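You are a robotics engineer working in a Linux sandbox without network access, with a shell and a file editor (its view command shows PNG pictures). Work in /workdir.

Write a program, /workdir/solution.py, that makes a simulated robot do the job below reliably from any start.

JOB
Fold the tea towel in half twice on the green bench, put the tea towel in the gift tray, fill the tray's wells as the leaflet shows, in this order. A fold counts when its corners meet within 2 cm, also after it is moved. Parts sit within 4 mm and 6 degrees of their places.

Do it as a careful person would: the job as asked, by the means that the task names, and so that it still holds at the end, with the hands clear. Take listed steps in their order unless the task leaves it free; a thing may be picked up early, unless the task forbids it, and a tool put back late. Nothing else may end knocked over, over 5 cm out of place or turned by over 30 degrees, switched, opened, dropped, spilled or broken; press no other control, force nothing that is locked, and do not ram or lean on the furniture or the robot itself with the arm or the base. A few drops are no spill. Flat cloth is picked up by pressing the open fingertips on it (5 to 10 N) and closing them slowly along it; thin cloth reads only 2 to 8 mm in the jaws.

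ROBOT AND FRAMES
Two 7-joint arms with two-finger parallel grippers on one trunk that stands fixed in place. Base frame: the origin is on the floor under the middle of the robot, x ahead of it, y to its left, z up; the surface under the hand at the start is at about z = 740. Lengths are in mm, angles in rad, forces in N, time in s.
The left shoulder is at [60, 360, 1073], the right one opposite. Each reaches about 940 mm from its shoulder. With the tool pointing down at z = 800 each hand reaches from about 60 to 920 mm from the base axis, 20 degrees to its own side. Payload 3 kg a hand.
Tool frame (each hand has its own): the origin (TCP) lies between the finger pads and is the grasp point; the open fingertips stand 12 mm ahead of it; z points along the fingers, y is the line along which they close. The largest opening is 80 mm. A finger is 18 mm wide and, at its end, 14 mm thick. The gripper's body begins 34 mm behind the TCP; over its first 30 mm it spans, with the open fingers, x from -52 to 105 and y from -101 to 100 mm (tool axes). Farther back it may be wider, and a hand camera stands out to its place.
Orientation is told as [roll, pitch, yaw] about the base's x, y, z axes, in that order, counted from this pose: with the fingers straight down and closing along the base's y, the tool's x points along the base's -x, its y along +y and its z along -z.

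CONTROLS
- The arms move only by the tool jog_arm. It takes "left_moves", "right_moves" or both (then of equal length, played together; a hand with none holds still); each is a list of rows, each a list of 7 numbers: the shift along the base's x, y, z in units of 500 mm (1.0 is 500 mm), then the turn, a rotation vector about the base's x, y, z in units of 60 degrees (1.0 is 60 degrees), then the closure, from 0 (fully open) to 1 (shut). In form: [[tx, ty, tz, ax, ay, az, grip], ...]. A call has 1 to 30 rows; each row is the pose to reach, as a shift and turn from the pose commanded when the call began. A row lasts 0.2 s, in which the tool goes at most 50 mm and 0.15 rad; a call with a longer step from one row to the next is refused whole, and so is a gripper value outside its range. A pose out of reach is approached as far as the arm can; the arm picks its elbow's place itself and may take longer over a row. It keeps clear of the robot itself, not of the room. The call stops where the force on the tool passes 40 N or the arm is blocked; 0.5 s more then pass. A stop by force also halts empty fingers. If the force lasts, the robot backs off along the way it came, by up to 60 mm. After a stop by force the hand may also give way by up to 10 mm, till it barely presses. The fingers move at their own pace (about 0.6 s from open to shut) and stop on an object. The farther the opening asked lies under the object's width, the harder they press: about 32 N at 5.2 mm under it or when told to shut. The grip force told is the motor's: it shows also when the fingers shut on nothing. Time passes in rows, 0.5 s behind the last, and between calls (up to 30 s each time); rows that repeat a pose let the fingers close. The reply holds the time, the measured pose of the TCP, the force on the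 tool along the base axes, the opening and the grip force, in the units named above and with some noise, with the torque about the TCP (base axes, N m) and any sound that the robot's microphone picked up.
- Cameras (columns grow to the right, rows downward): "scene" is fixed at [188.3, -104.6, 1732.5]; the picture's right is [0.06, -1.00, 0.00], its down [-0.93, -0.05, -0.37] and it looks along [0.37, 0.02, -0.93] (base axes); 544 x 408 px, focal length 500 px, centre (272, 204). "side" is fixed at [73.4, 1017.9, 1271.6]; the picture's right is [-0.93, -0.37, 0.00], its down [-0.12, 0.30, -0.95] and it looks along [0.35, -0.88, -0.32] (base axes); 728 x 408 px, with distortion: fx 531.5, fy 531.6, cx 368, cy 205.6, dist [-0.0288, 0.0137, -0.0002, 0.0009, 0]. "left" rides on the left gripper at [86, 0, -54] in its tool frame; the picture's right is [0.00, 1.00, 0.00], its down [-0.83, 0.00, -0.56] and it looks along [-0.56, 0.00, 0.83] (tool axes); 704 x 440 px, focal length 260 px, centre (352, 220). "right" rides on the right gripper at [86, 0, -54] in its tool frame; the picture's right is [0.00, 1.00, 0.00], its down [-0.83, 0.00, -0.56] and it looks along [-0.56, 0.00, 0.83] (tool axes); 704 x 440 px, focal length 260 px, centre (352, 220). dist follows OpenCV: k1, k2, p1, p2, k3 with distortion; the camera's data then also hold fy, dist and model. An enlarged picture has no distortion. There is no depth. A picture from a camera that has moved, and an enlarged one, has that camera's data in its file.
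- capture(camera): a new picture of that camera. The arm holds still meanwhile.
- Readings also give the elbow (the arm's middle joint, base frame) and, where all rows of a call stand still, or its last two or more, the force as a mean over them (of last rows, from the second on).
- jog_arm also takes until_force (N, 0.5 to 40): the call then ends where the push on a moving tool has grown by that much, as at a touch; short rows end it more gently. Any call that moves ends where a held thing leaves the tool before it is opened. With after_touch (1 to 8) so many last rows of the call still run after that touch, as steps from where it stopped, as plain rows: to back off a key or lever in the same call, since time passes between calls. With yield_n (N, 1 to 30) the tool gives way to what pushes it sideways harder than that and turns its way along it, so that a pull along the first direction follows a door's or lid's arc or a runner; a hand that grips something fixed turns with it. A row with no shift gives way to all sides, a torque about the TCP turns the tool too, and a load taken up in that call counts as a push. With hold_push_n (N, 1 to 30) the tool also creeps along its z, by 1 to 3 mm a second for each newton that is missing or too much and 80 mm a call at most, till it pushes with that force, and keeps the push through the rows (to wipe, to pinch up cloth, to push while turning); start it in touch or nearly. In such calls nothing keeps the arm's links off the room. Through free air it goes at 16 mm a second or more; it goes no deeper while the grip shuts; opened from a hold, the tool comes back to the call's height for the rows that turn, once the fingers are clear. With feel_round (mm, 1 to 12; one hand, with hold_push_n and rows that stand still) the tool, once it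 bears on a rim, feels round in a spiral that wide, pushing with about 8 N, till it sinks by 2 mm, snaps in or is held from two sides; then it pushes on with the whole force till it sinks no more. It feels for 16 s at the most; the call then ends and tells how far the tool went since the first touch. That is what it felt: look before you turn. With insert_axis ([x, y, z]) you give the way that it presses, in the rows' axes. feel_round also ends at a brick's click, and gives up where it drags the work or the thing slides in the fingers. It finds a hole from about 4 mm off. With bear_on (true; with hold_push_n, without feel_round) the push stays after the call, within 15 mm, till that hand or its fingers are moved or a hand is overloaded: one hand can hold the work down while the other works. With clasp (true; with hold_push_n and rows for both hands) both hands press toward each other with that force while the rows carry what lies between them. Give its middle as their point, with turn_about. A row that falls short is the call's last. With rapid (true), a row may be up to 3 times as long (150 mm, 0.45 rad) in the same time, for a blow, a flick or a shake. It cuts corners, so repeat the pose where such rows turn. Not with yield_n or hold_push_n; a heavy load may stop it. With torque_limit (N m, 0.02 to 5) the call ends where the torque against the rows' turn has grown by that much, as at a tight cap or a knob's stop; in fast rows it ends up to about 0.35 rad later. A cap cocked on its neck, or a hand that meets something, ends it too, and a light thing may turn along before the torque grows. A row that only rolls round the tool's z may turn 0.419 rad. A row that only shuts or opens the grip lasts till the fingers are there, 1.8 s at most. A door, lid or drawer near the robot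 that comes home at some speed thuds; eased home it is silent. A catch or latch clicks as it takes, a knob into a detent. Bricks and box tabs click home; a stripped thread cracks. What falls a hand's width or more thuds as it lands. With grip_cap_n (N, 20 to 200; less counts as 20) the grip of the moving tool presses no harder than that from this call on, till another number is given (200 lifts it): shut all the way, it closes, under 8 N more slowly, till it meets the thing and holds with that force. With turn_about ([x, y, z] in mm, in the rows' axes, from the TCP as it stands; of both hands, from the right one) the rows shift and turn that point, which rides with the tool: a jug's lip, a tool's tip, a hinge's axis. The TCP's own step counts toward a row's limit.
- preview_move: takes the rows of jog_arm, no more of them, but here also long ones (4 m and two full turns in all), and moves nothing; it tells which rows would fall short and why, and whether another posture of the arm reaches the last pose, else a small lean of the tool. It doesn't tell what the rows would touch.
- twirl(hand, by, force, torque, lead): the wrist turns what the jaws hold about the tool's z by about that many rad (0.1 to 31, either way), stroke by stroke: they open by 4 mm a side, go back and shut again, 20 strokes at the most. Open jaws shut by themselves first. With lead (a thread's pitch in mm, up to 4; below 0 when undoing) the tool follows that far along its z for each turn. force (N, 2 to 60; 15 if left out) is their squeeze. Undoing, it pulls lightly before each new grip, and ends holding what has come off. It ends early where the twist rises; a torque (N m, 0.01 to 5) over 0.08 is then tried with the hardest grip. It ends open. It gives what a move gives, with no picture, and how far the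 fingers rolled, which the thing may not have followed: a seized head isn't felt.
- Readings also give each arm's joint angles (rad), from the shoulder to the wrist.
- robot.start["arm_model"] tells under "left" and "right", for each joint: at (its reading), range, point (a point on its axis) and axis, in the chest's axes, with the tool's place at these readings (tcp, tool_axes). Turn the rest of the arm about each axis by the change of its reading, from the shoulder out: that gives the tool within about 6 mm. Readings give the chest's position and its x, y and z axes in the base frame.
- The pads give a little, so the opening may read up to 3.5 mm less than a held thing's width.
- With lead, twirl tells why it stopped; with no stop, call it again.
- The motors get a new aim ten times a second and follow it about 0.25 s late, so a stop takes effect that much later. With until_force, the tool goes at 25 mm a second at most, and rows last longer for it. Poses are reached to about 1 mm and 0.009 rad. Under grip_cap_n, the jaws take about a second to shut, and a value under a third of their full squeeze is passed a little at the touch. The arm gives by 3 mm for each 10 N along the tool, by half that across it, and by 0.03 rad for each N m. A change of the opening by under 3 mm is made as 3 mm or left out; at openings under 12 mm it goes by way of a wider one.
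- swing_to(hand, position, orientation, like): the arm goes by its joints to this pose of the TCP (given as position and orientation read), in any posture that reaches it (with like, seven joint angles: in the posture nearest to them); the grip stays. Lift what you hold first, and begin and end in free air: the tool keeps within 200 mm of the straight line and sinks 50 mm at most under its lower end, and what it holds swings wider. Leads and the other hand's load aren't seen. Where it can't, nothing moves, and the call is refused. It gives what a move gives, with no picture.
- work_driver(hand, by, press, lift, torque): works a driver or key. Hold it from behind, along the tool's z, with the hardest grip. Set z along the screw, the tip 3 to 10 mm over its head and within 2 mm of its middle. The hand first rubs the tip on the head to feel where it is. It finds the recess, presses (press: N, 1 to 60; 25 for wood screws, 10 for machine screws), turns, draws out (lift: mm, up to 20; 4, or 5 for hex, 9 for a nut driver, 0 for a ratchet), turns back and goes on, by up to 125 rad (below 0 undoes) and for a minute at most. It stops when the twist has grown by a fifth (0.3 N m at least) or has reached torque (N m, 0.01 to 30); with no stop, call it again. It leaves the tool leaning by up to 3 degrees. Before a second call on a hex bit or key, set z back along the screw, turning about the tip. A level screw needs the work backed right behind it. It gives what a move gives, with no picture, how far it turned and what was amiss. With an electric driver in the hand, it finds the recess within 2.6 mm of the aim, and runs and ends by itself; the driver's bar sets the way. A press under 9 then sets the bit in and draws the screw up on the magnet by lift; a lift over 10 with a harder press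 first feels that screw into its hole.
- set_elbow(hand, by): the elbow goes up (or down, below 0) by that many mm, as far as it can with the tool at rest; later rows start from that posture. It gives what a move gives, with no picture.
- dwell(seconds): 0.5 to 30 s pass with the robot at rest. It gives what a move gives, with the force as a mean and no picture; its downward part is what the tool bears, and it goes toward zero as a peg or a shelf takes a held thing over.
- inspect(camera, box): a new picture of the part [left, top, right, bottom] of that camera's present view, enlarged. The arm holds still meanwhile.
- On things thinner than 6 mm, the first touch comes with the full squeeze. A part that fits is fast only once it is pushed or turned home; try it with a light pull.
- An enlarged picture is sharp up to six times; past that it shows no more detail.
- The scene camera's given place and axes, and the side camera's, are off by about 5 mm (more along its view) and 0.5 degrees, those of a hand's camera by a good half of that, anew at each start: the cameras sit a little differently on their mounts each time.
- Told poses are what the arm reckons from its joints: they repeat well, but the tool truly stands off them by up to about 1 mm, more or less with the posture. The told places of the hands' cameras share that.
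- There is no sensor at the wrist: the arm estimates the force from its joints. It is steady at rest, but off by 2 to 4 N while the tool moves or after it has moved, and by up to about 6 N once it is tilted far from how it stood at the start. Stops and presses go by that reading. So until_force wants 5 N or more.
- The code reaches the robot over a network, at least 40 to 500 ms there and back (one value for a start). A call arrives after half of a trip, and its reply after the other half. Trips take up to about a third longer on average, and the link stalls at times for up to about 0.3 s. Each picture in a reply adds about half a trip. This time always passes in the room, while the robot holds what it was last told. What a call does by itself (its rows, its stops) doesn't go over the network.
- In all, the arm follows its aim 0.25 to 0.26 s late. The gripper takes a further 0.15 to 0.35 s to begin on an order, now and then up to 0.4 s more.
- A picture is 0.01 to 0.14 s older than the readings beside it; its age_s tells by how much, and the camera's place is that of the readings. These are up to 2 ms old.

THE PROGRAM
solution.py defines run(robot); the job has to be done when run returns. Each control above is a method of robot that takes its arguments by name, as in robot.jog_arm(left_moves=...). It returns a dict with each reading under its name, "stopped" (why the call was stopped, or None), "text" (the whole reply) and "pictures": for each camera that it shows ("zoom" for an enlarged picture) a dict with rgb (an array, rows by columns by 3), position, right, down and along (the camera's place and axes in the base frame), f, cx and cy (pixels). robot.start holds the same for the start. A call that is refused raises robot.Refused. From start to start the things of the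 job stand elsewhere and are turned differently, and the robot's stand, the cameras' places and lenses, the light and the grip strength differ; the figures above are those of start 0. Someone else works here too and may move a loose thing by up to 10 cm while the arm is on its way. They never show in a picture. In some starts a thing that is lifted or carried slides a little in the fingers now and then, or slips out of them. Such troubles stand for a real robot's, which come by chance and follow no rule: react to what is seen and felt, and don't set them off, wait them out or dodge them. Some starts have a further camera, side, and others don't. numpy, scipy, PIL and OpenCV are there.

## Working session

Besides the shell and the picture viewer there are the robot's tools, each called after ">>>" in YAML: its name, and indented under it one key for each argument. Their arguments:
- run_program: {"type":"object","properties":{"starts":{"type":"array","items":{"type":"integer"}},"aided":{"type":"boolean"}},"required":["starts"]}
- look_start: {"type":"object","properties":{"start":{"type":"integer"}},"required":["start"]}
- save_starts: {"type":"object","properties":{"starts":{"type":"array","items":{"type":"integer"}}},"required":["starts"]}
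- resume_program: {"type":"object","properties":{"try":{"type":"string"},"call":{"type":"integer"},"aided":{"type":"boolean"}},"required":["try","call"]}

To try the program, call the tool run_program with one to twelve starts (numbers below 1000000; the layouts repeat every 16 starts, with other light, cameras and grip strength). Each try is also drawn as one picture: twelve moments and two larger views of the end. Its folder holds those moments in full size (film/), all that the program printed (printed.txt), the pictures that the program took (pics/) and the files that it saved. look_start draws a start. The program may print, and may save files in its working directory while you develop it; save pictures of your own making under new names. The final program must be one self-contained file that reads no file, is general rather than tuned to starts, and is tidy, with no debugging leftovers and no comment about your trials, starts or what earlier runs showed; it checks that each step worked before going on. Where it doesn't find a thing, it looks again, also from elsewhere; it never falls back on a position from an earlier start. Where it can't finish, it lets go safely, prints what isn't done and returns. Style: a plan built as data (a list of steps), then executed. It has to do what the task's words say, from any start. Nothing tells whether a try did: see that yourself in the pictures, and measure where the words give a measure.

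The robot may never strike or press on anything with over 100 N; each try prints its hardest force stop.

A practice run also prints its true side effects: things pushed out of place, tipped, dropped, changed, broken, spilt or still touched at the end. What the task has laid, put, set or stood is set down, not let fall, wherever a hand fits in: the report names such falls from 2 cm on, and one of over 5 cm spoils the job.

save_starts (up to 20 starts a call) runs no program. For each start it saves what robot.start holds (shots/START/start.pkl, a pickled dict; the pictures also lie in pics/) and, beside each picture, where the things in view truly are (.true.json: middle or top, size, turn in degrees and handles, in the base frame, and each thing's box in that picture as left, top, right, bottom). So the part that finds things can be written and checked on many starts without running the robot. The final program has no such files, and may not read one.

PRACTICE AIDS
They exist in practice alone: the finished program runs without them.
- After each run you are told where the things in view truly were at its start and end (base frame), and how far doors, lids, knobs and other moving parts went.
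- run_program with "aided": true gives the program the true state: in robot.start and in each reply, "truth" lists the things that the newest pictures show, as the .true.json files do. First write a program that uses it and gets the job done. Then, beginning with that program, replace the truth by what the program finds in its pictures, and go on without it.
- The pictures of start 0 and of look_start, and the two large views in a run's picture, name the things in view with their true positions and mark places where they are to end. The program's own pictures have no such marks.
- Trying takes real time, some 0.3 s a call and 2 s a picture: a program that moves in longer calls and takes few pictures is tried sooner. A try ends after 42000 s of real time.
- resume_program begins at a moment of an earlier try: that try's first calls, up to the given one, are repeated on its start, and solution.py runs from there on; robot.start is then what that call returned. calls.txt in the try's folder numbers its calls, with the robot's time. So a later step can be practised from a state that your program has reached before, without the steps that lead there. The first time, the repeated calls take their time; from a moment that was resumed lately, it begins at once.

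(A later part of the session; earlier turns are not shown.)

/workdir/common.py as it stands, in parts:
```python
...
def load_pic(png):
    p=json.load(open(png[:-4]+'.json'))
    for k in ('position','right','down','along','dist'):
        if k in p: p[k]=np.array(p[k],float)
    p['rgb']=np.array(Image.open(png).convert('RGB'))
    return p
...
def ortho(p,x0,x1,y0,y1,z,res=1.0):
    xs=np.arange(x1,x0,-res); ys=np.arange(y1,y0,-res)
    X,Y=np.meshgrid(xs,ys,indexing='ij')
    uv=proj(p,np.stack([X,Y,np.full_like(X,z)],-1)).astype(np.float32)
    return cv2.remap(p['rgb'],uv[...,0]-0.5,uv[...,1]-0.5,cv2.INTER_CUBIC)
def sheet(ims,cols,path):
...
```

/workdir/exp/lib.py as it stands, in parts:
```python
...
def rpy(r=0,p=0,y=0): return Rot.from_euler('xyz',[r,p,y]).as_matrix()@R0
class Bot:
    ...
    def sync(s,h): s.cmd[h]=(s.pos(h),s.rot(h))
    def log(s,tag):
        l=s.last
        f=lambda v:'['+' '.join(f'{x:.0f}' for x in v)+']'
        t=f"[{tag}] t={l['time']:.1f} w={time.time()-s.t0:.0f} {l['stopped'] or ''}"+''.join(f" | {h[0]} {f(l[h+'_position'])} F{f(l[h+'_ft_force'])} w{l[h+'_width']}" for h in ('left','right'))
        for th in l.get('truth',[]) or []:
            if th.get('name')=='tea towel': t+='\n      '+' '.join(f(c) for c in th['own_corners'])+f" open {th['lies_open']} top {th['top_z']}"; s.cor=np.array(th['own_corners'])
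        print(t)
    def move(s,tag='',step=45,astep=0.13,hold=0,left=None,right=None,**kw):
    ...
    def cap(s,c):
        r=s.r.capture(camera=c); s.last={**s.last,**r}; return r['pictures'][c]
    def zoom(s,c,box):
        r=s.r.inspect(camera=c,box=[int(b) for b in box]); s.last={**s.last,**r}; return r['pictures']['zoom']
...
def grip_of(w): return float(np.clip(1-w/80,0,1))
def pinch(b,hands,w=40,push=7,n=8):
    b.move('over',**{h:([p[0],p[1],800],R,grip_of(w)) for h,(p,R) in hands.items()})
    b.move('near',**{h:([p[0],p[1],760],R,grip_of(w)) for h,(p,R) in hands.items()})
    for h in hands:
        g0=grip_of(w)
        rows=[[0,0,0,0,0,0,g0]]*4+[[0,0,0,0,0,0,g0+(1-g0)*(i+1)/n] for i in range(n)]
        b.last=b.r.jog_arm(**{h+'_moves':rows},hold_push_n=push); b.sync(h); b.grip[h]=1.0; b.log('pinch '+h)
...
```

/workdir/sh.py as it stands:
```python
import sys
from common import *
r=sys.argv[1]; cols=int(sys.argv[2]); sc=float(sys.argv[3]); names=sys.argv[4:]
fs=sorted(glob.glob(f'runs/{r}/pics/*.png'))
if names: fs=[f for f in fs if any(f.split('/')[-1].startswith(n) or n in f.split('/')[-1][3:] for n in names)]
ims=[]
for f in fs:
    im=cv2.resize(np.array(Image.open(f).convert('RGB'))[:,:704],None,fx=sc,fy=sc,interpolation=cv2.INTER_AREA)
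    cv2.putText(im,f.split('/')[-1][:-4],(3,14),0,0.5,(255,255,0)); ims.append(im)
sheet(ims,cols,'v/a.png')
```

View /workdir/v/a.png

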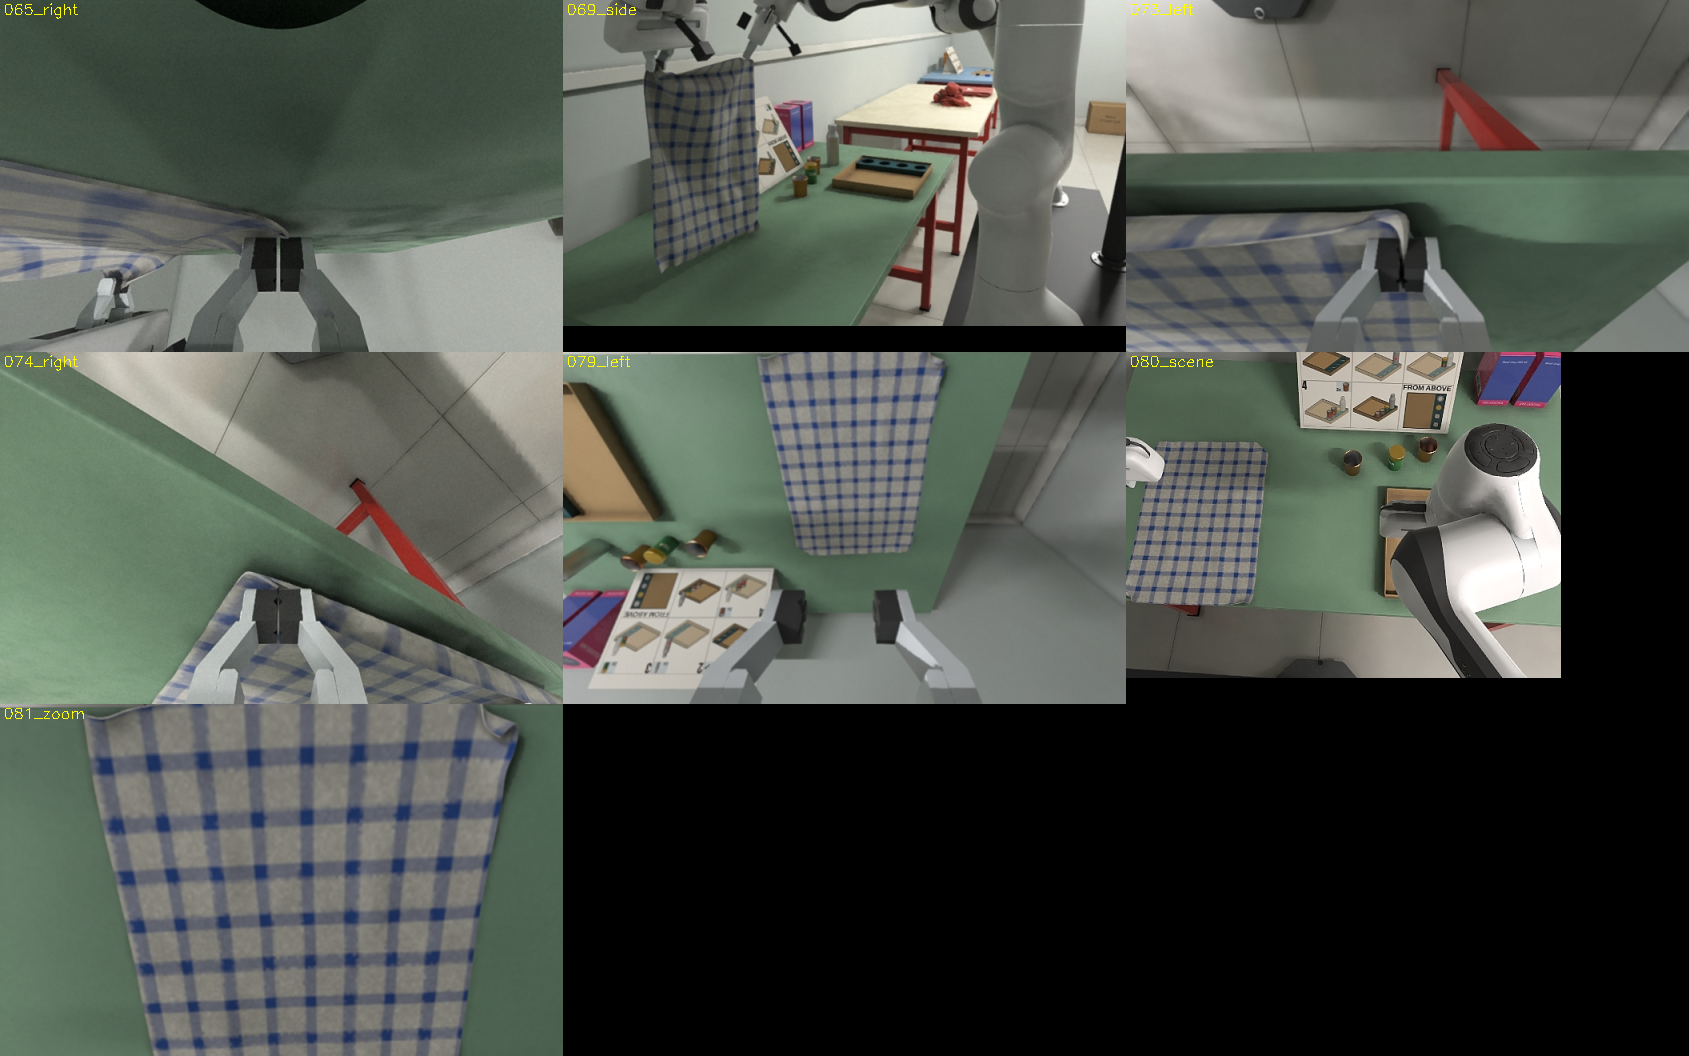

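```bash
cd /workdir; python3 -c "
from common import *
ims=[]
for n in ['079_left','080_scene']:
    p=load_pic(f'runs/006_start0/pics/{n}.png')
    im=ortho(p,300,800,110,490,741,0.6).copy()
    for c in [[325.0, 134.0, 749.0], [340.0, 436.0, 760.0], [764.0, 463.0, 741.0], [745.0, 173.0, 741.0]]:
        cv2.circle(im,(int((490-c[1])/.6),int((800-c[0])/.6)),3,(255,0,0),1)
    ims.append(im)
sheet(ims,2,'v/a.png')
"
```

```text
(no output)
```

View /workdir/v/a.png

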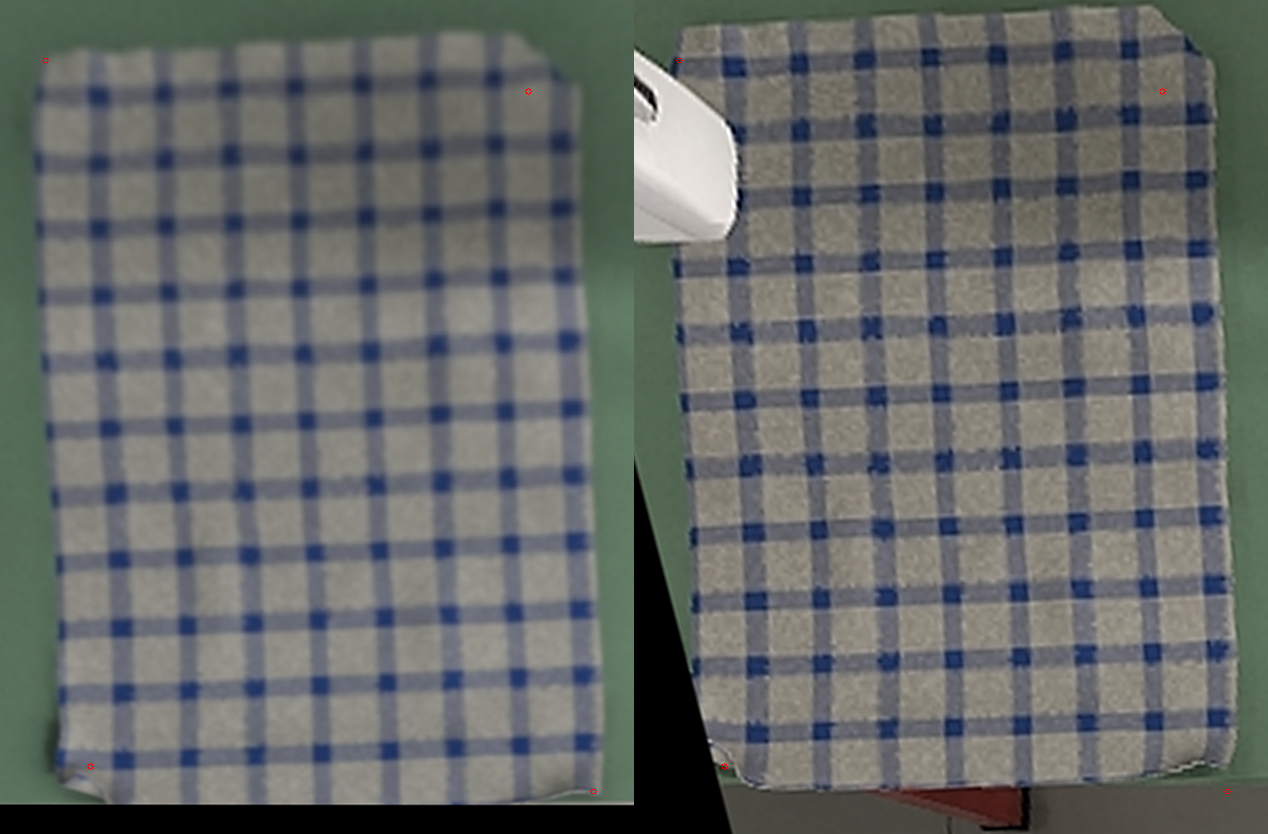

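```bash
cd /workdir; cat > exp/e5.py <<'EOF'
def peek(b,h,P,yaw=0):
    d=np.array([math.cos(yaw),math.sin(yaw)])
    b.move('peek',**{h:([*(np.array(P[:2])+d*15),830],rpy(0,0,yaw),0.0)}); b.cap(h)
def run(robot):
    b=Bot(robot); b.log('start')
    peek(b,'left',[350,436]); peek(b,'left',b.cor[2])
    for P,yaw,w,n,push in (([550,330],0,40,4,7),([450,300],0,64,4,7),([650,300],1.57,30,1,7),([560,448],0,50,4,7)):
        pinch(b,{'left':(P,rpy(0,0,yaw))},w=w,n=n,push=push); b.cap('left')
        b.move('lift',left=([*P,790],))
        b.move('down',left=([*P,757],))
        b.move('open',left=(None,None,grip_of(w)))
        peek(b,'left',P,yaw)
EOF
cat exp/lib.py exp/e5.py > solution.py
```

```text
(no output)
```

>>> resume_program:
  try: "006_start0"
  call: 59
  aided: true

```text
start 0: the program ran to its end; ended at 180 s after 40 calls; force stops 0; side effects: none; picture: runs/007_start0/film.png
truly, at the start (base frame, mm): tea towel middle [498.0, 166.0, 758.0], its own corners [[425.0, 119.0, 741.0], [477.0, 52.0, 741.0], [505.0, 241.0, 741.0], [437.0, 270.0, 742.0]], 26% lying open; green bench top [695.0, -50.0, 740.0], turned 90.0 degrees; gift tray top [500.0, -293.0, 744.0], turned 90.0 degrees; copper cup middle [760.0, -293.0, 770.0], turned -135.0 degrees; copper cup middle [707.0, -95.0, 770.0], turned 84.0 degrees; tea tin middle [729.0, -210.0, 775.0], turned -135.0 degrees; pocket flask middle [740.0, -418.0, 820.0], turned -178.0 degrees; gift tray middle [500.0, -330.0, 757.0], turned -90.0 degrees
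truly, at the end (base frame, mm): tea towel middle [536.0, 313.0, 744.0], its own corners [[326.0, 160.0, 748.0], [363.0, 453.0, 758.0], [730.0, 480.0, 741.0], [733.0, 202.0, 741.0]], 85% lying open; green bench top [695.0, -50.0, 740.0], turned 90.0 degrees; gift tray top [500.0, -293.0, 744.0], turned 90.0 degrees; copper cup middle [760.0, -293.0, 770.0], turned -135.0 degrees; copper cup middle [707.0, -95.0, 770.0], turned 84.0 degrees; tea tin middle [729.0, -210.0, 775.0], turned -135.0 degrees; pocket flask middle [740.0, -418.0, 820.0], turned -178.0 degrees; gift tray middle [500.0, -330.0, 757.0], turned -90.0 degrees
29.8 | r [400 -248 1099] F[0 -0 2] w32.1
      [327 160 748] [371 450 758] [727 471 741] [725 182 741] open 0.84 top 775.0
[near] t=157.4 w=137  | l [650 300 761] F[0 0 -1] w29.8 | r [400 -248 1099] F[0 -0 2] w32.1
      [327 160 748] [371 450 758] [727 471 741] [725 182 741] open 0.84 top 775.0
[pinch left] t=163.8 w=161  | l [651 300 754] F[-0 0 7] w2.2 | r [400 -249 1099] F[0 -0 2] w32.1
      [327 160 748] [371 450 758] [732 468 741] [730 198 741] open 0.81 top 774.0
[lift] t=164.8 w=166  | l [649 300 785] F[1 -1 -1] w2.2 | r [400 -248 1099] F[0 -0 2] w32.1
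      [327 160 748] [371 450 758] [731 460 741] [731 207 741] open 0.8 top 785.0
[down] t=165.6 w=170  | l [650 300 758] F[1 -1 -1] w2.2 | r [400 -249 1099] F[1 -0 1] w32.1
      [327 160 748] [371 450 758] [733 463 741] [733 204 741] open 0.81 top 775.0
[open] t=166.9 w=175  | l [650 300 757] F[1 -1 -1] w30.2 | r [400 -249 1099] F[1 -0 1] w32.1
      [326 160 748] [371 450 758] [732 467 741] [733 203 741] open 0.82 top 775.0
[peek] t=167.9 w=178  | l [650 315 830] F[0 -1 -1] w79.9 | r [400 -248 1099] F[1 0 2] w32.1
      [326 160 748] [371 450 758] [732 468 741] [733 203 741] open 0.82 top 775.0
[over] t=171.2 w=182  | l [560 448 800] F[1 -1 -2] w50.0 | r [400 -249 1099] F[2 0 1] w32.1
      [326 160 748] [371 450 758] [732 468 741] [733 203 741] open 0.82 top 775.0
[near] t=172.1 w=183  | l [560 448 760] F[-0 -0 -1] w50.0 | r [400 -248 1099] F[2 -0 1] w32.1
      [326 160 748] [371 450 758] [732 468 741] [733 203 741] open 0.82 top 775.0
[pinch left] t=175.4 w=193  | l [561 448 754] F[1 -1 6] w0.0 | r [400 -249 1099] F[2 -0 1] w32.1
      [326 160 748] [363 453 758] [730 480 741] [733 202 741] open 0.85 top 773.0
[lift] t=176.5 w=197 stopped in row 1 (left hand): the held thing left the tool; the commanded pose is now the measured one | l [559 447 787] F[-0 -1 -1] w0.0 | r [400 -248 1099] F[2 -0 1] w32.1
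      [326 160 748] [363 453 758] [730 480 741] [733 202 741] open 0.85 top 773.0
[down] t=177.3 w=199  | l [559 448 757] F[0 -1 -1] w0.0 | r [400 -249 1099] F[1 -0 1] w32.1
      [326 160 748] [363 453 758] [730 479 741] [733 202 741] open 0.85 top 773.0
[open] t=178.8 w=203  | l [560 448 757] F[0 -1 -1] w50.1 | r [400 -249 1099] F[1 -0 1] w32.1
      [326 160 748] [363 453 758] [730 480 741] [733 202 741] open 0.85 top 773.0
[peek] t=179.9 w=204  | l [574 448 831] F[1 0 -1] w79.9 | r [400 -248 1099] F[1 0 1] w32.1
      [326 160 748] [363 453 758] [730 480 741] [733 202 741] open 0.85 top 773.0
```

```bash
cd /workdir; python3 sh.py 007_start0 4 0.7; grep -A1 -E "pinch" runs/007_start0/printed.txt
```

```text
[pinch left] t=133.1 w=67  | l [552 329 754] F[-0 0 7] w2.4 | r [400 -249 1099] F[1 -0 1] w32.1
      [337 136 748] [349 436 760] [753 464 741] [738 178 741] open 0.91 top 760.0
--
[pinch left] t=148.6 w=112  | l [451 300 754] F[-2 -0 6] w2.5 | r [400 -249 1099] F[0 -0 1] w32.1
      [339 162 749] [373 431 759] [723 469 741] [730 182 741] open 0.78 top 779.0
--
[pinch left] t=163.8 w=161  | l [651 300 754] F[-0 0 7] w2.2 | r [400 -249 1099] F[0 -0 2] w32.1
      [327 160 748] [371 450 758] [732 468 741] [730 198 741] open 0.81 top 774.0
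--
[pinch left] t=175.4 w=193  | l [561 448 754] F[1 -1 6] w0.0 | r [400 -249 1099] F[2 -0 1] w32.1
      [326 160 748] [363 453 758] [730 480 741] [733 202 741] open 0.85 top 773.0
```

View /workdir/v/a.png

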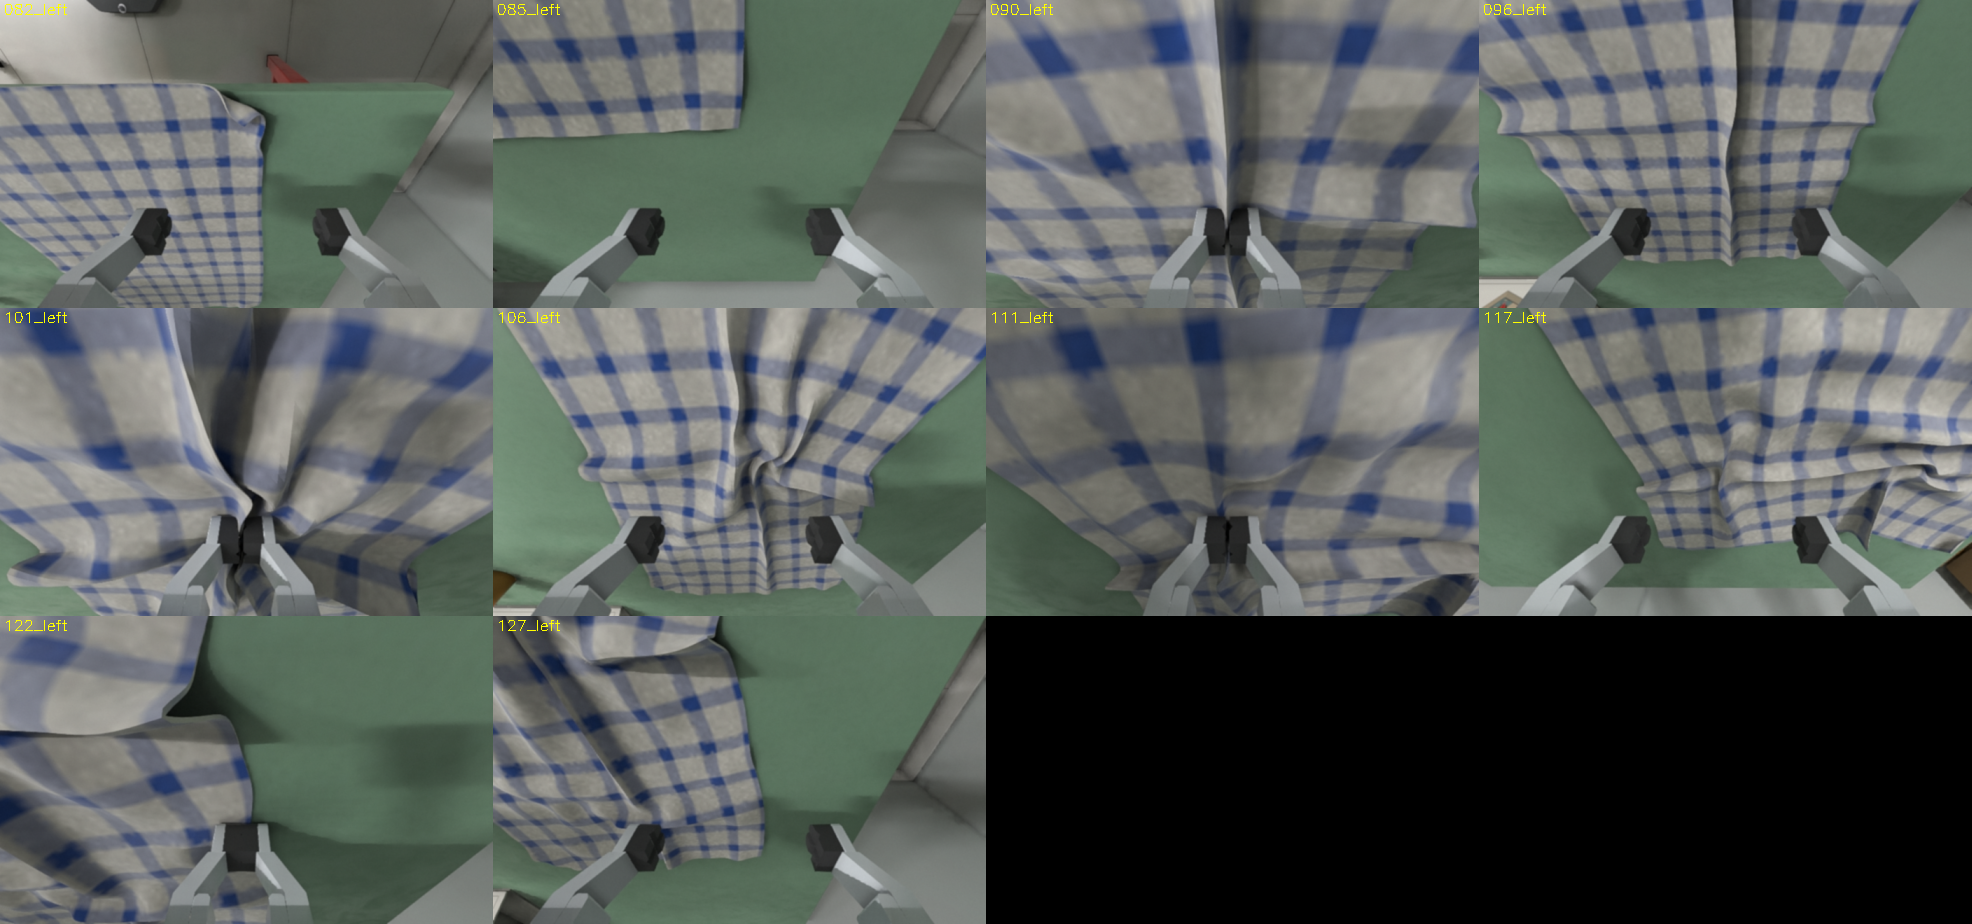

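```bash
cd /workdir; cat >> exp/lib.py <<'EOF'
def peek(b,h,P,yaw=0,z=830):
    d=np.array([math.cos(yaw),math.sin(yaw)])
    b.move('peek',**{h:([*(np.array(P[:2])+d*15),z],rpy(0,0,yaw),0.0)}); b.cap(h)
def path(b,tag,pts,hold=0,**kw):
    """pts: list of dicts hand->(p,R,g), one per row"""
    while pts:
        part,pts=pts[:30],pts[30:]
        rows={}
        for h in part[0]:
            p0,Ra=b.cmd[h]
            rows[h+'_moves']=[[*map(float,(np.array(q[h][0])-p0)/500),*map(float,Rot.from_matrix(q[h][1]@Ra.T).as_rotvec()/(math.pi/3)),float(q[h][2])] for q in part]
        b.last=b.r.jog_arm(**rows,**kw)
        for h in part[0]:
            b.cmd[h]=(np.array(part[-1][h][0],float),part[-1][h][1]); b.grip[h]=part[-1][h][2]
            if b.last['stopped']: b.sync(h)
        if b.last['stopped']: break
    b.log(tag)
def via(b,tag,ways,step=30,**kw):
    """ways: list of dicts hand->(p,R)"""
    cur={h:b.cmd[h] for h in ways[0]}; pts=[]
    for w in ways:
        w={h:(np.array(t[0],float),t[1] if len(t)>1 and t[1] is not None else cur[h][1]) for h,t in w.items()}
        n=max(max(1,math.ceil(np.linalg.norm(w[h][0]-cur[h][0])/step),math.ceil(Rot.from_matrix(w[h][1]@cur[h][1].T).magnitude()/0.13)) for h in w)
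        for i in range(1,n+1):
            pts.append({h:(cur[h][0]+(w[h][0]-cur[h][0])*i/n,Rot.from_rotvec(Rot.from_matrix(w[h][1]@cur[h][1].T).as_rotvec()*i/n).as_matrix()@cur[h][1],b.grip[h]) for h in w})
        cur=w
    path(b,tag,pts,**kw)
def pinch2(b,hands,push=7,n=2):
    b.move('over',**{h:([p[0],p[1],790],R,grip_of(w)) for h,(p,R,w) in hands.items()})
    b.move('near',**{h:([p[0],p[1],757],R,grip_of(w)) for h,(p,R,w) in hands.items()})
    rows={}
    for h,(p,R,w) in hands.items():
        g0=grip_of(w)
        rows[h+'_moves']=[[0,0,0,0,0,0,g0]]*5+[[0,0,0,0,0,0,g0+(1-g0)*(i+1)/n] for i in range(n)]
    b.last=b.r.jog_arm(**rows,hold_push_n=push)
    for h in hands:
        b.sync(h); b.grip[h]=1.0; b.cmd[h][0][2]-=2
    b.log('pinch')
EOF
cat > exp/e6.py <<'EOF'
def run(robot):
    b=Bot(robot); b.log('start')
    Rl=rpy(0,-0.5,0.9); Rr=rpy(0,-0.6,0.6)
    via(b,'up',[dict(left=([700,400,1240],Rl),right=([700,105,1240],Rr)),dict(left=([800,320,1230],Rl),right=([800,22,1230],Rr))]+[dict(left=([800,320,1230],Rl),right=([800,22,1230],Rr))]*6)
    b.cap('side')
    via(b,'lay',[dict(left=([790,320,1195],),right=([790,22,1195],)),dict(left=([690,320,1150],),right=([690,22,1150],)),dict(left=([400,320,800],rpy(0,0,0.9)),right=([400,22,800],rpy(0,0,0.6))),dict(left=([365,320,756],),right=([365,22,756],))])
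    b.cap('left'); b.cap('right')
    b.move('open',right=(None,None,0.4),left=(None,None,0.4))
    b.move('up',left=([360,325,830],),right=([360,17,830],))
    b.cap('left'); b.cap('right')
    b.move('look',left=([420,170,1150],rpy()),right=([400,-250,1100],rpy()))
    b.cap('left')
EOF
cat exp/lib.py exp/e6.py > solution.py
```

```text
(no output)
```

>>> resume_program:
  try: "006_start0"
  call: 51
  aided: true

```text
start 0: the program ran to its end; ended at 119 s after 11 calls; force stops 0; side effects: none; picture: runs/008_start0/film.png
truly, at the start (base frame, mm): tea towel middle [498.0, 166.0, 758.0], its own corners [[425.0, 119.0, 741.0], [477.0, 52.0, 741.0], [505.0, 241.0, 741.0], [437.0, 270.0, 742.0]], 26% lying open; green bench top [695.0, -50.0, 740.0], turned 90.0 degrees; gift tray top [500.0, -293.0, 744.0], turned 90.0 degrees; copper cup middle [760.0, -293.0, 770.0], turned -135.0 degrees; copper cup middle [707.0, -95.0, 770.0], turned 84.0 degrees; tea tin middle [729.0, -210.0, 775.0], turned -135.0 degrees; pocket flask middle [740.0, -418.0, 820.0], turned -178.0 degrees; gift tray middle [500.0, -330.0, 757.0], turned -90.0 degrees
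truly, at the end (base frame, mm): tea towel middle [547.0, 188.0, 742.0], its own corners [[339.0, 13.0, 747.0], [363.0, 316.0, 757.0], [742.0, 369.0, 741.0], [784.0, 56.0, 741.0]], 94% lying open; green bench top [695.0, -50.0, 740.0], turned 90.0 degrees; gift tray top [500.0, -293.0, 744.0], turned 90.0 degrees; copper cup middle [760.0, -293.0, 770.0], turned -135.0 degrees; copper cup middle [707.0, -95.0, 770.0], turned 84.0 degrees; tea tin middle [729.0, -210.0, 775.0], turned -135.0 degrees; pocket flask middle [740.0, -418.0, 820.0], turned -178.0 degrees; gift tray middle [500.0, -330.0, 757.0], turned -90.0 degrees
[start] t=102.1 w=0  | l [700 420 1200] F[-1 0 -2] w2.4 | r [700 140 1198] F[1 -0 4] w1.0
      [697 139 1186] [706 419 1193] [717 471 787] [684 166 751] open 0.11 top 1207.0
[up] t=106.2 w=17  | l [799 318 1229] F[1 -4 -2] w2.4 | r [799 23 1230] F[2 3 3] w1.0
      [797 22 1218] [804 322 1223] [823 365 813] [801 59 785] open 0.08 top 1236.0
[lay] t=111.7 w=38  | l [365 319 756] F[0 -5 -1] w2.4 | r [366 23 758] F[1 3 3] w1.0
      [358 18 748] [367 321 747] [742 369 741] [785 57 741] open 0.91 top 761.0
[open] t=113.5 w=44  | l [365 320 756] F[0 -1 -2] w47.9 | r [365 22 757] F[1 -0 1] w47.9
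      [362 16 753] [369 315 757] [742 369 741] [784 56 741] open 0.93 top 762.0
[up] t=115.3 w=47  | l [361 324 830] F[0 0 -0] w47.9 | r [361 17 830] F[1 -0 0] w47.9
      [339 13 747] [363 316 757] [742 369 741] [784 56 741] open 0.94 top 758.0
[look] t=118.7 w=51  | l [421 170 1150] F[1 1 -1] w47.9 | r [400 -249 1100] F[0 0 1] w47.9
      [339 13 747] [363 316 757] [742 369 741] [784 56 741] open 0.94 top 758.0
```

```bash
cd /workdir; python3 sh.py 008_start0 3 0.7; tail -3 runs/008_start0/calls.txt
```

```text
60 115.5 s capture
61 118.7 s jog_arm
62 118.7 s capture
```

View /workdir/v/a.png

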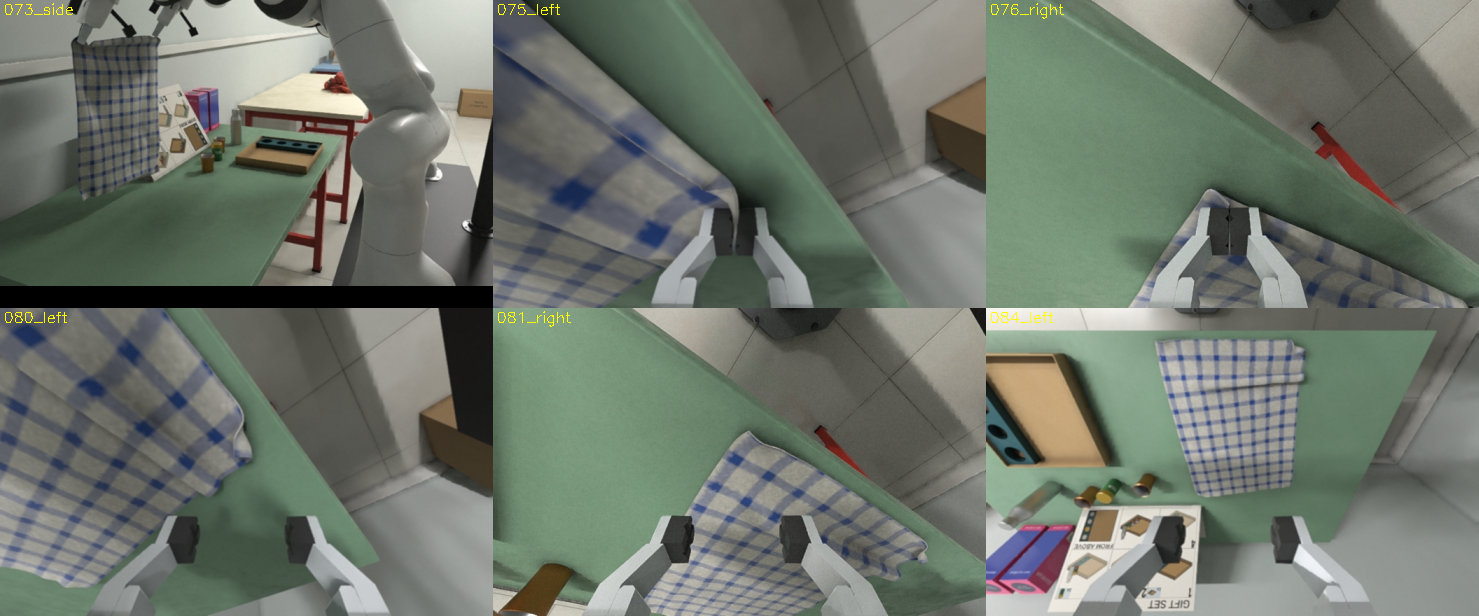

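```bash
cd /workdir; cat > exp/e7.py <<'EOF'
def close_look(b,h,P,yaw):
    d=np.array([math.cos(yaw),math.sin(yaw)])
    b.move('peek',**{h:([*(np.array(P[:2])-d*30),810],rpy(0,0,yaw),0.0)}); b.zoom(h,[232,110,472,260])
def run(robot):
    b=Bot(robot); b.log('start')
    close_look(b,'left',b.cor[2],-1.0)
    close_look(b,'left',b.cor[2],0.5)
    close_look(b,'left',b.cor[1],-0.8)
    b.move('away',left=([450,400,1000],rpy()))
    close_look(b,'right',b.cor[0],0.8)
    A=b.cor[0][:2]; a=math.radians(51); d=np.array([math.cos(a),math.sin(a)])
    R=rpy(0,0,a-math.pi/2)
    pinch2(b,{'right':(A+d*24,R,24)})
    b.cap('right')
    via(b,'fold',[dict(right=([*(A+d*60),810],)),dict(right=([*(A+d*140),820],)),dict(right=([*(A+d*240),770],)),dict(right=([*(A+d*250),760],))])
    b.cap('right')
    b.move('open',right=(None,None,0.6))
    b.move('up',right=([*(A+d*260),820],))
    close_look(b,'right',b.cor[0],a-math.pi/2)
EOF
cat exp/lib.py exp/e7.py > solution.py
```

```text
(no output)
```

>>> resume_program:
  try: "008_start0"
  call: 61
  aided: true

```text
start 0: the program ran to its end; ended at 154 s after 19 calls; force stops 0; side effects: none; picture: runs/009_start0/film.png
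truly, at the start (base frame, mm): tea towel middle [498.0, 166.0, 758.0], its own corners [[425.0, 119.0, 741.0], [477.0, 52.0, 741.0], [505.0, 241.0, 741.0], [437.0, 270.0, 742.0]], 26% lying open; green bench top [695.0, -50.0, 740.0], turned 90.0 degrees; gift tray top [500.0, -293.0, 744.0], turned 90.0 degrees; copper cup middle [760.0, -293.0, 770.0], turned -135.0 degrees; copper cup middle [707.0, -95.0, 770.0], turned 84.0 degrees; tea tin middle [729.0, -210.0, 775.0], turned -135.0 degrees; pocket flask middle [740.0, -418.0, 820.0], turned -178.0 degrees; gift tray middle [500.0, -330.0, 757.0], turned -90.0 degrees
truly, at the end (base frame, mm): tea towel middle [540.0, 184.0, 742.0], its own corners [[337.0, 10.0, 744.0], [339.0, 308.0, 758.0], [741.0, 364.0, 741.0], [778.0, 51.0, 741.0]], 96% lying open; green bench top [695.0, -50.0, 740.0], turned 90.0 degrees; gift tray top [500.0, -293.0, 744.0], turned 90.0 degrees; copper cup middle [760.0, -293.0, 770.0], turned -135.0 degrees; copper cup middle [707.0, -95.0, 770.0], turned 84.0 degrees; tea tin middle [729.0, -210.0, 775.0], turned -135.0 degrees; pocket flask middle [740.0, -418.0, 820.0], turned -178.0 degrees; gift tray middle [500.0, -330.0, 757.0], turned -90.0 degrees
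[start] t=118.7 w=0  | l [420 171 1150] F[1 1 -1] w47.9 | r [400 -249 1100] F[0 0 1] w47.9
      [339 13 747] [363 316 757] [742 369 741] [784 56 741] open 0.94 top 758.0
[peek] t=122.4 w=4  | l [725 393 810] F[-1 0 0] w79.9 | r [400 -249 1100] F[1 0 1] w47.9
      [339 13 747] [363 316 757] [742 369 741] [784 56 741] open 0.94 top 758.0
[peek] t=125.5 w=7  | l [715 353 810] F[0 -1 -1] w79.9 | r [400 -249 1100] F[1 0 1] w47.9
      [339 13 747] [363 316 757] [742 369 741] [784 56 741] open 0.94 top 758.0
[peek] t=129.2 w=11  | l [341 337 810] F[-0 -0 -1] w79.9 | r [400 -249 1100] F[1 0 0] w47.9
      [339 13 747] [363 316 757] [742 369 741] [784 56 741] open 0.94 top 758.0
[away] t=132.1 w=14  | l [450 399 1000] F[-0 -1 -0] w79.9 | r [400 -249 1100] F[1 0 0] w47.9
      [339 13 747] [363 316 757] [742 369 741] [784 56 741] open 0.94 top 758.0
[peek] t=135.2 w=17  | l [450 399 1000] F[-1 -1 0] w79.9 | r [319 -9 811] F[1 1 1] w79.9
      [339 13 747] [363 316 757] [742 369 741] [784 56 741] open 0.94 top 758.0
[over] t=138.3 w=19  | l [450 399 1000] F[-1 -1 -0] w79.9 | r [354 31 791] F[2 -1 -0] w23.9
      [339 13 747] [363 316 757] [742 369 741] [784 56 741] open 0.94 top 758.0
[near] t=139.2 w=21  | l [449 399 999] F[-1 -1 -0] w79.9 | r [354 31 758] F[1 0 1] w23.9
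      [337 13 741] [363 316 757] [742 369 741] [784 56 741] open 0.94 top 758.0
[pinch] t=146.8 w=45  | l [449 399 1000] F[-1 -1 -0] w79.9 | r [355 31 753] F[0 -1 7] w1.7
      [345 22 740] [340 308 758] [741 364 741] [778 51 741] open 0.95 top 758.0
[fold] t=149.7 w=50  | l [449 399 1000] F[-1 -1 -0] w79.9 | r [496 207 759] F[-0 -1 1] w0.0
      [337 10 744] [339 308 758] [741 364 741] [778 51 741] open 0.96 top 758.0
[open] t=150.9 w=52  | l [449 399 999] F[-1 -1 -0] w79.9 | r [496 207 759] F[-0 -0 1] w32.1
      [337 10 744] [339 308 758] [741 364 741] [778 51 741] open 0.96 top 758.0
[up] t=151.9 w=54  | l [449 399 999] F[-1 -0 -0] w79.9 | r [502 214 819] F[0 0 1] w32.1
      [337 10 744] [339 308 758] [741 364 741] [778 51 741] open 0.96 top 758.0
[peek] t=153.7 w=55  | l [449 399 999] F[-1 -1 -0] w79.9 | r [313 28 809] F[0 0 2] w79.9
      [337 10 744] [339 308 758] [741 364 741] [778 51 741] open 0.96 top 758.0
```

```bash
cd /workdir; python3 sh.py 009_start0 3 0.8
```

```text
(no output)
```

View /workdir/v/a.png

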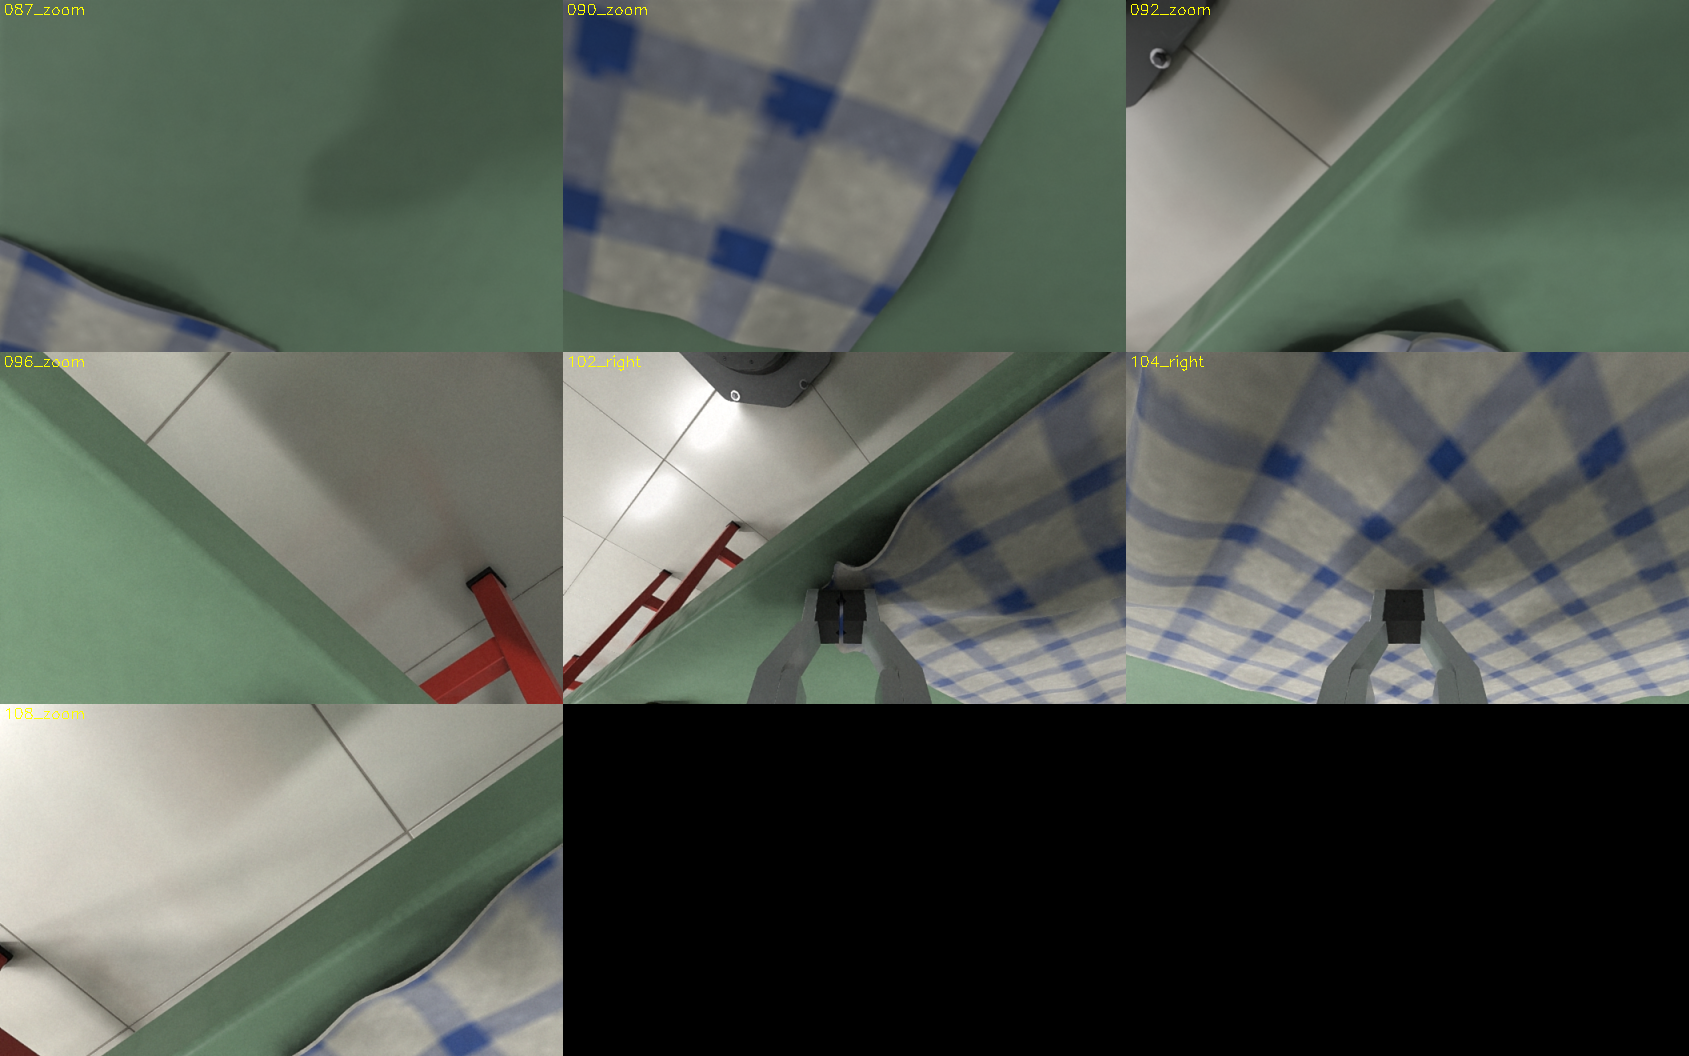

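```bash
cd /workdir; cat >> exp/lib.py <<'EOF'
def close_look(b,h,P,yaw):
    d=np.array([math.cos(yaw),math.sin(yaw)])
    b.move('peek',**{h:([*(np.array(P[:2])+d*12),820],rpy(0,0,yaw),0.0)}); b.cap(h)
def wrap(a,c=0): return (a-c+math.pi/2)%math.pi-math.pi/2+c
EOF
cat > exp/e8.py <<'EOF'
def test(b,h,k,a,w,ins,zrel):
    A=b.cor[k][:2].copy(); d=np.array([math.cos(a),math.sin(a)])
    yaw=wrap(a-math.pi/2); R=rpy(0,0,yaw)
    pinch2(b,{h:(A+d*ins,R,w)})
    b.cap(h)
    via(b,'fold',[{h:([*(A+d*60),805],)},{h:([*(A+d*130),815],)},{h:([*(A+d*210),780],)},{h:([*(A+d*220),zrel],)}])
    b.cap(h)
    b.move('open',**{h:(None,None,0.5)})
    b.move('up',**{h:([*(A+d*220),820],)})
    close_look(b,h,A+d*220,yaw)
    print('    expect',A+d*220,'dir',d,'along',(b.cor[k][:2]-A-d*220)@d)
def run(robot):
    b=Bot(robot); b.log('start')
    test(b,'right',0,math.radians(51),40,26,764)
    b.move('away',right=([400,-250,1000],rpy()))
    b.move('go',left=([700,350,900],rpy()))
    test(b,'left',2,math.radians(231),44,22,768)
    test(b,'left',3,math.radians(141),34,21,764)
EOF
cat exp/lib.py exp/e8.py > solution.py; tail -2 runs/009_start0/calls.txt
```

```text
79 153.7 s jog_arm
80 153.7 s inspect
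```

>>> resume_program:
  try: "009_start0"
  call: 79
  aided: true

```text
start 0: the program ran to its end; ended at 199 s after 32 calls; force stops 0; side effects: none; picture: runs/010_start0/film.png
truly, at the start (base frame, mm): tea towel middle [498.0, 166.0, 758.0], its own corners [[425.0, 119.0, 741.0], [477.0, 52.0, 741.0], [505.0, 241.0, 741.0], [437.0, 270.0, 742.0]], 26% lying open; green bench top [695.0, -50.0, 740.0], turned 90.0 degrees; gift tray top [500.0, -293.0, 744.0], turned 90.0 degrees; copper cup middle [760.0, -293.0, 770.0], turned -135.0 degrees; copper cup middle [707.0, -95.0, 770.0], turned 84.0 degrees; tea tin middle [729.0, -210.0, 775.0], turned -135.0 degrees; pocket flask middle [740.0, -418.0, 820.0], turned -178.0 degrees; gift tray middle [500.0, -330.0, 757.0], turned -90.0 degrees
truly, at the end (base frame, mm): tea towel middle [547.0, 201.0, 744.0], its own corners [[527.0, 216.0, 749.0], [328.0, 292.0, 758.0], [746.0, 361.0, 741.0], [597.0, 203.0, 762.0]], 67% lying open; green bench top [695.0, -50.0, 740.0], turned 90.0 degrees; gift tray top [500.0, -293.0, 744.0], turned 90.0 degrees; copper cup middle [760.0, -293.0, 770.0], turned -135.0 degrees; copper cup middle [707.0, -95.0, 770.0], turned 84.0 degrees; tea tin middle [729.0, -210.0, 775.0], turned -135.0 degrees; pocket flask middle [740.0, -418.0, 820.0], turned -178.0 degrees; gift tray middle [500.0, -330.0, 757.0], turned -90.0 degrees
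r] t=172.9 w=54  | l [717 337 757] F[0 -1 -2] w44.0 | r [399 -250 999] F[1 1 1] w79.9
      [507 216 748] [301 292 747] [731 354 741] [766 41 741] open 0.8 top 774.0
[pinch] t=180.3 w=83  | l [718 337 754] F[-0 0 6] w0.7 | r [399 -250 999] F[1 1 1] w79.9
      [518 222 749] [318 298 757] [718 338 740] [775 58 741] open 0.79 top 775.0
[fold] t=181.3 w=87 stopped in row 3 (left hand): the held thing left the tool; the commanded pose is now the measured one | l [696 311 795] F[-0 -2 -1] w0.0 | r [399 -250 999] F[1 0 1] w79.9
      [518 222 749] [317 298 757] [736 365 741] [775 58 741] open 0.8 top 775.0
[open] t=182.6 w=89  | l [696 311 794] F[0 -2 -2] w40.0 | r [399 -250 999] F[1 1 1] w79.9
      [518 222 749] [317 298 757] [736 365 741] [775 58 741] open 0.8 top 775.0
[up] t=184.0 w=91  | l [593 184 819] F[0 -1 -1] w40.0 | r [399 -250 999] F[1 0 0] w79.9
      [518 222 749] [317 298 757] [736 365 741] [775 58 741] open 0.8 top 775.0
[peek] t=185.2 w=93  | l [602 175 819] F[-0 -0 -0] w79.9 | r [399 -250 999] F[1 0 0] w79.9
      [518 222 749] [317 298 757] [736 365 741] [775 58 741] open 0.8 top 775.0
    expect [592.54951397 183.02788848] dir [-0.62932039 -0.77714596] along -231.69520753127586
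[over] t=188.8 w=97  | l [759 71 790] F[1 -0 -0] w34.2 | r [399 -250 999] F[1 0 0] w79.9
      [518 222 749] [317 298 757] [736 365 741] [775 58 741] open 0.8 top 775.0
[near] t=189.5 w=98  | l [759 71 757] F[1 -1 0] w34.2 | r [399 -250 999] F[1 0 0] w79.9
      [518 222 749] [317 298 757] [736 365 741] [775 57 741] open 0.8 top 775.0
[pinch] t=193.1 w=115  | l [760 71 754] F[1 -1 7] w2.5 | r [399 -250 999] F[1 0 0] w79.9
      [527 216 749] [328 292 758] [746 361 741] [764 68 740] open 0.8 top 775.0
[fold] t=195.8 w=131  | l [603 198 762] F[1 -2 -0] w2.5 | r [399 -250 999] F[1 0 0] w79.9
      [527 216 749] [328 292 758] [746 361 741] [610 194 743] open 0.67 top 774.0
[open] t=197.1 w=138  | l [603 197 762] F[0 -1 -0] w39.5 | r [399 -250 999] F[1 0 0] w79.9
      [527 216 749] [328 292 758] [746 361 741] [604 199 762] open 0.67 top 774.0
[up] t=198.0 w=142  | l [603 197 817] F[0 -1 -0] w39.5 | r [399 -250 999] F[1 0 0] w79.9
      [527 216 749] [328 292 758] [746 361 741] [597 203 762] open 0.67 top 774.0
[peek] t=199.3 w=143  | l [612 206 820] F[0 -1 -2] w79.5 | r [399 -250 999] F[1 0 0] w79.9
      [527 216 749] [328 292 758] [746 361 741] [597 203 762] open 0.67 top 774.0
    expect [604.02788848 196.45048603] dir [-0.77714596  0.62932039] along 9.583437841567267
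```

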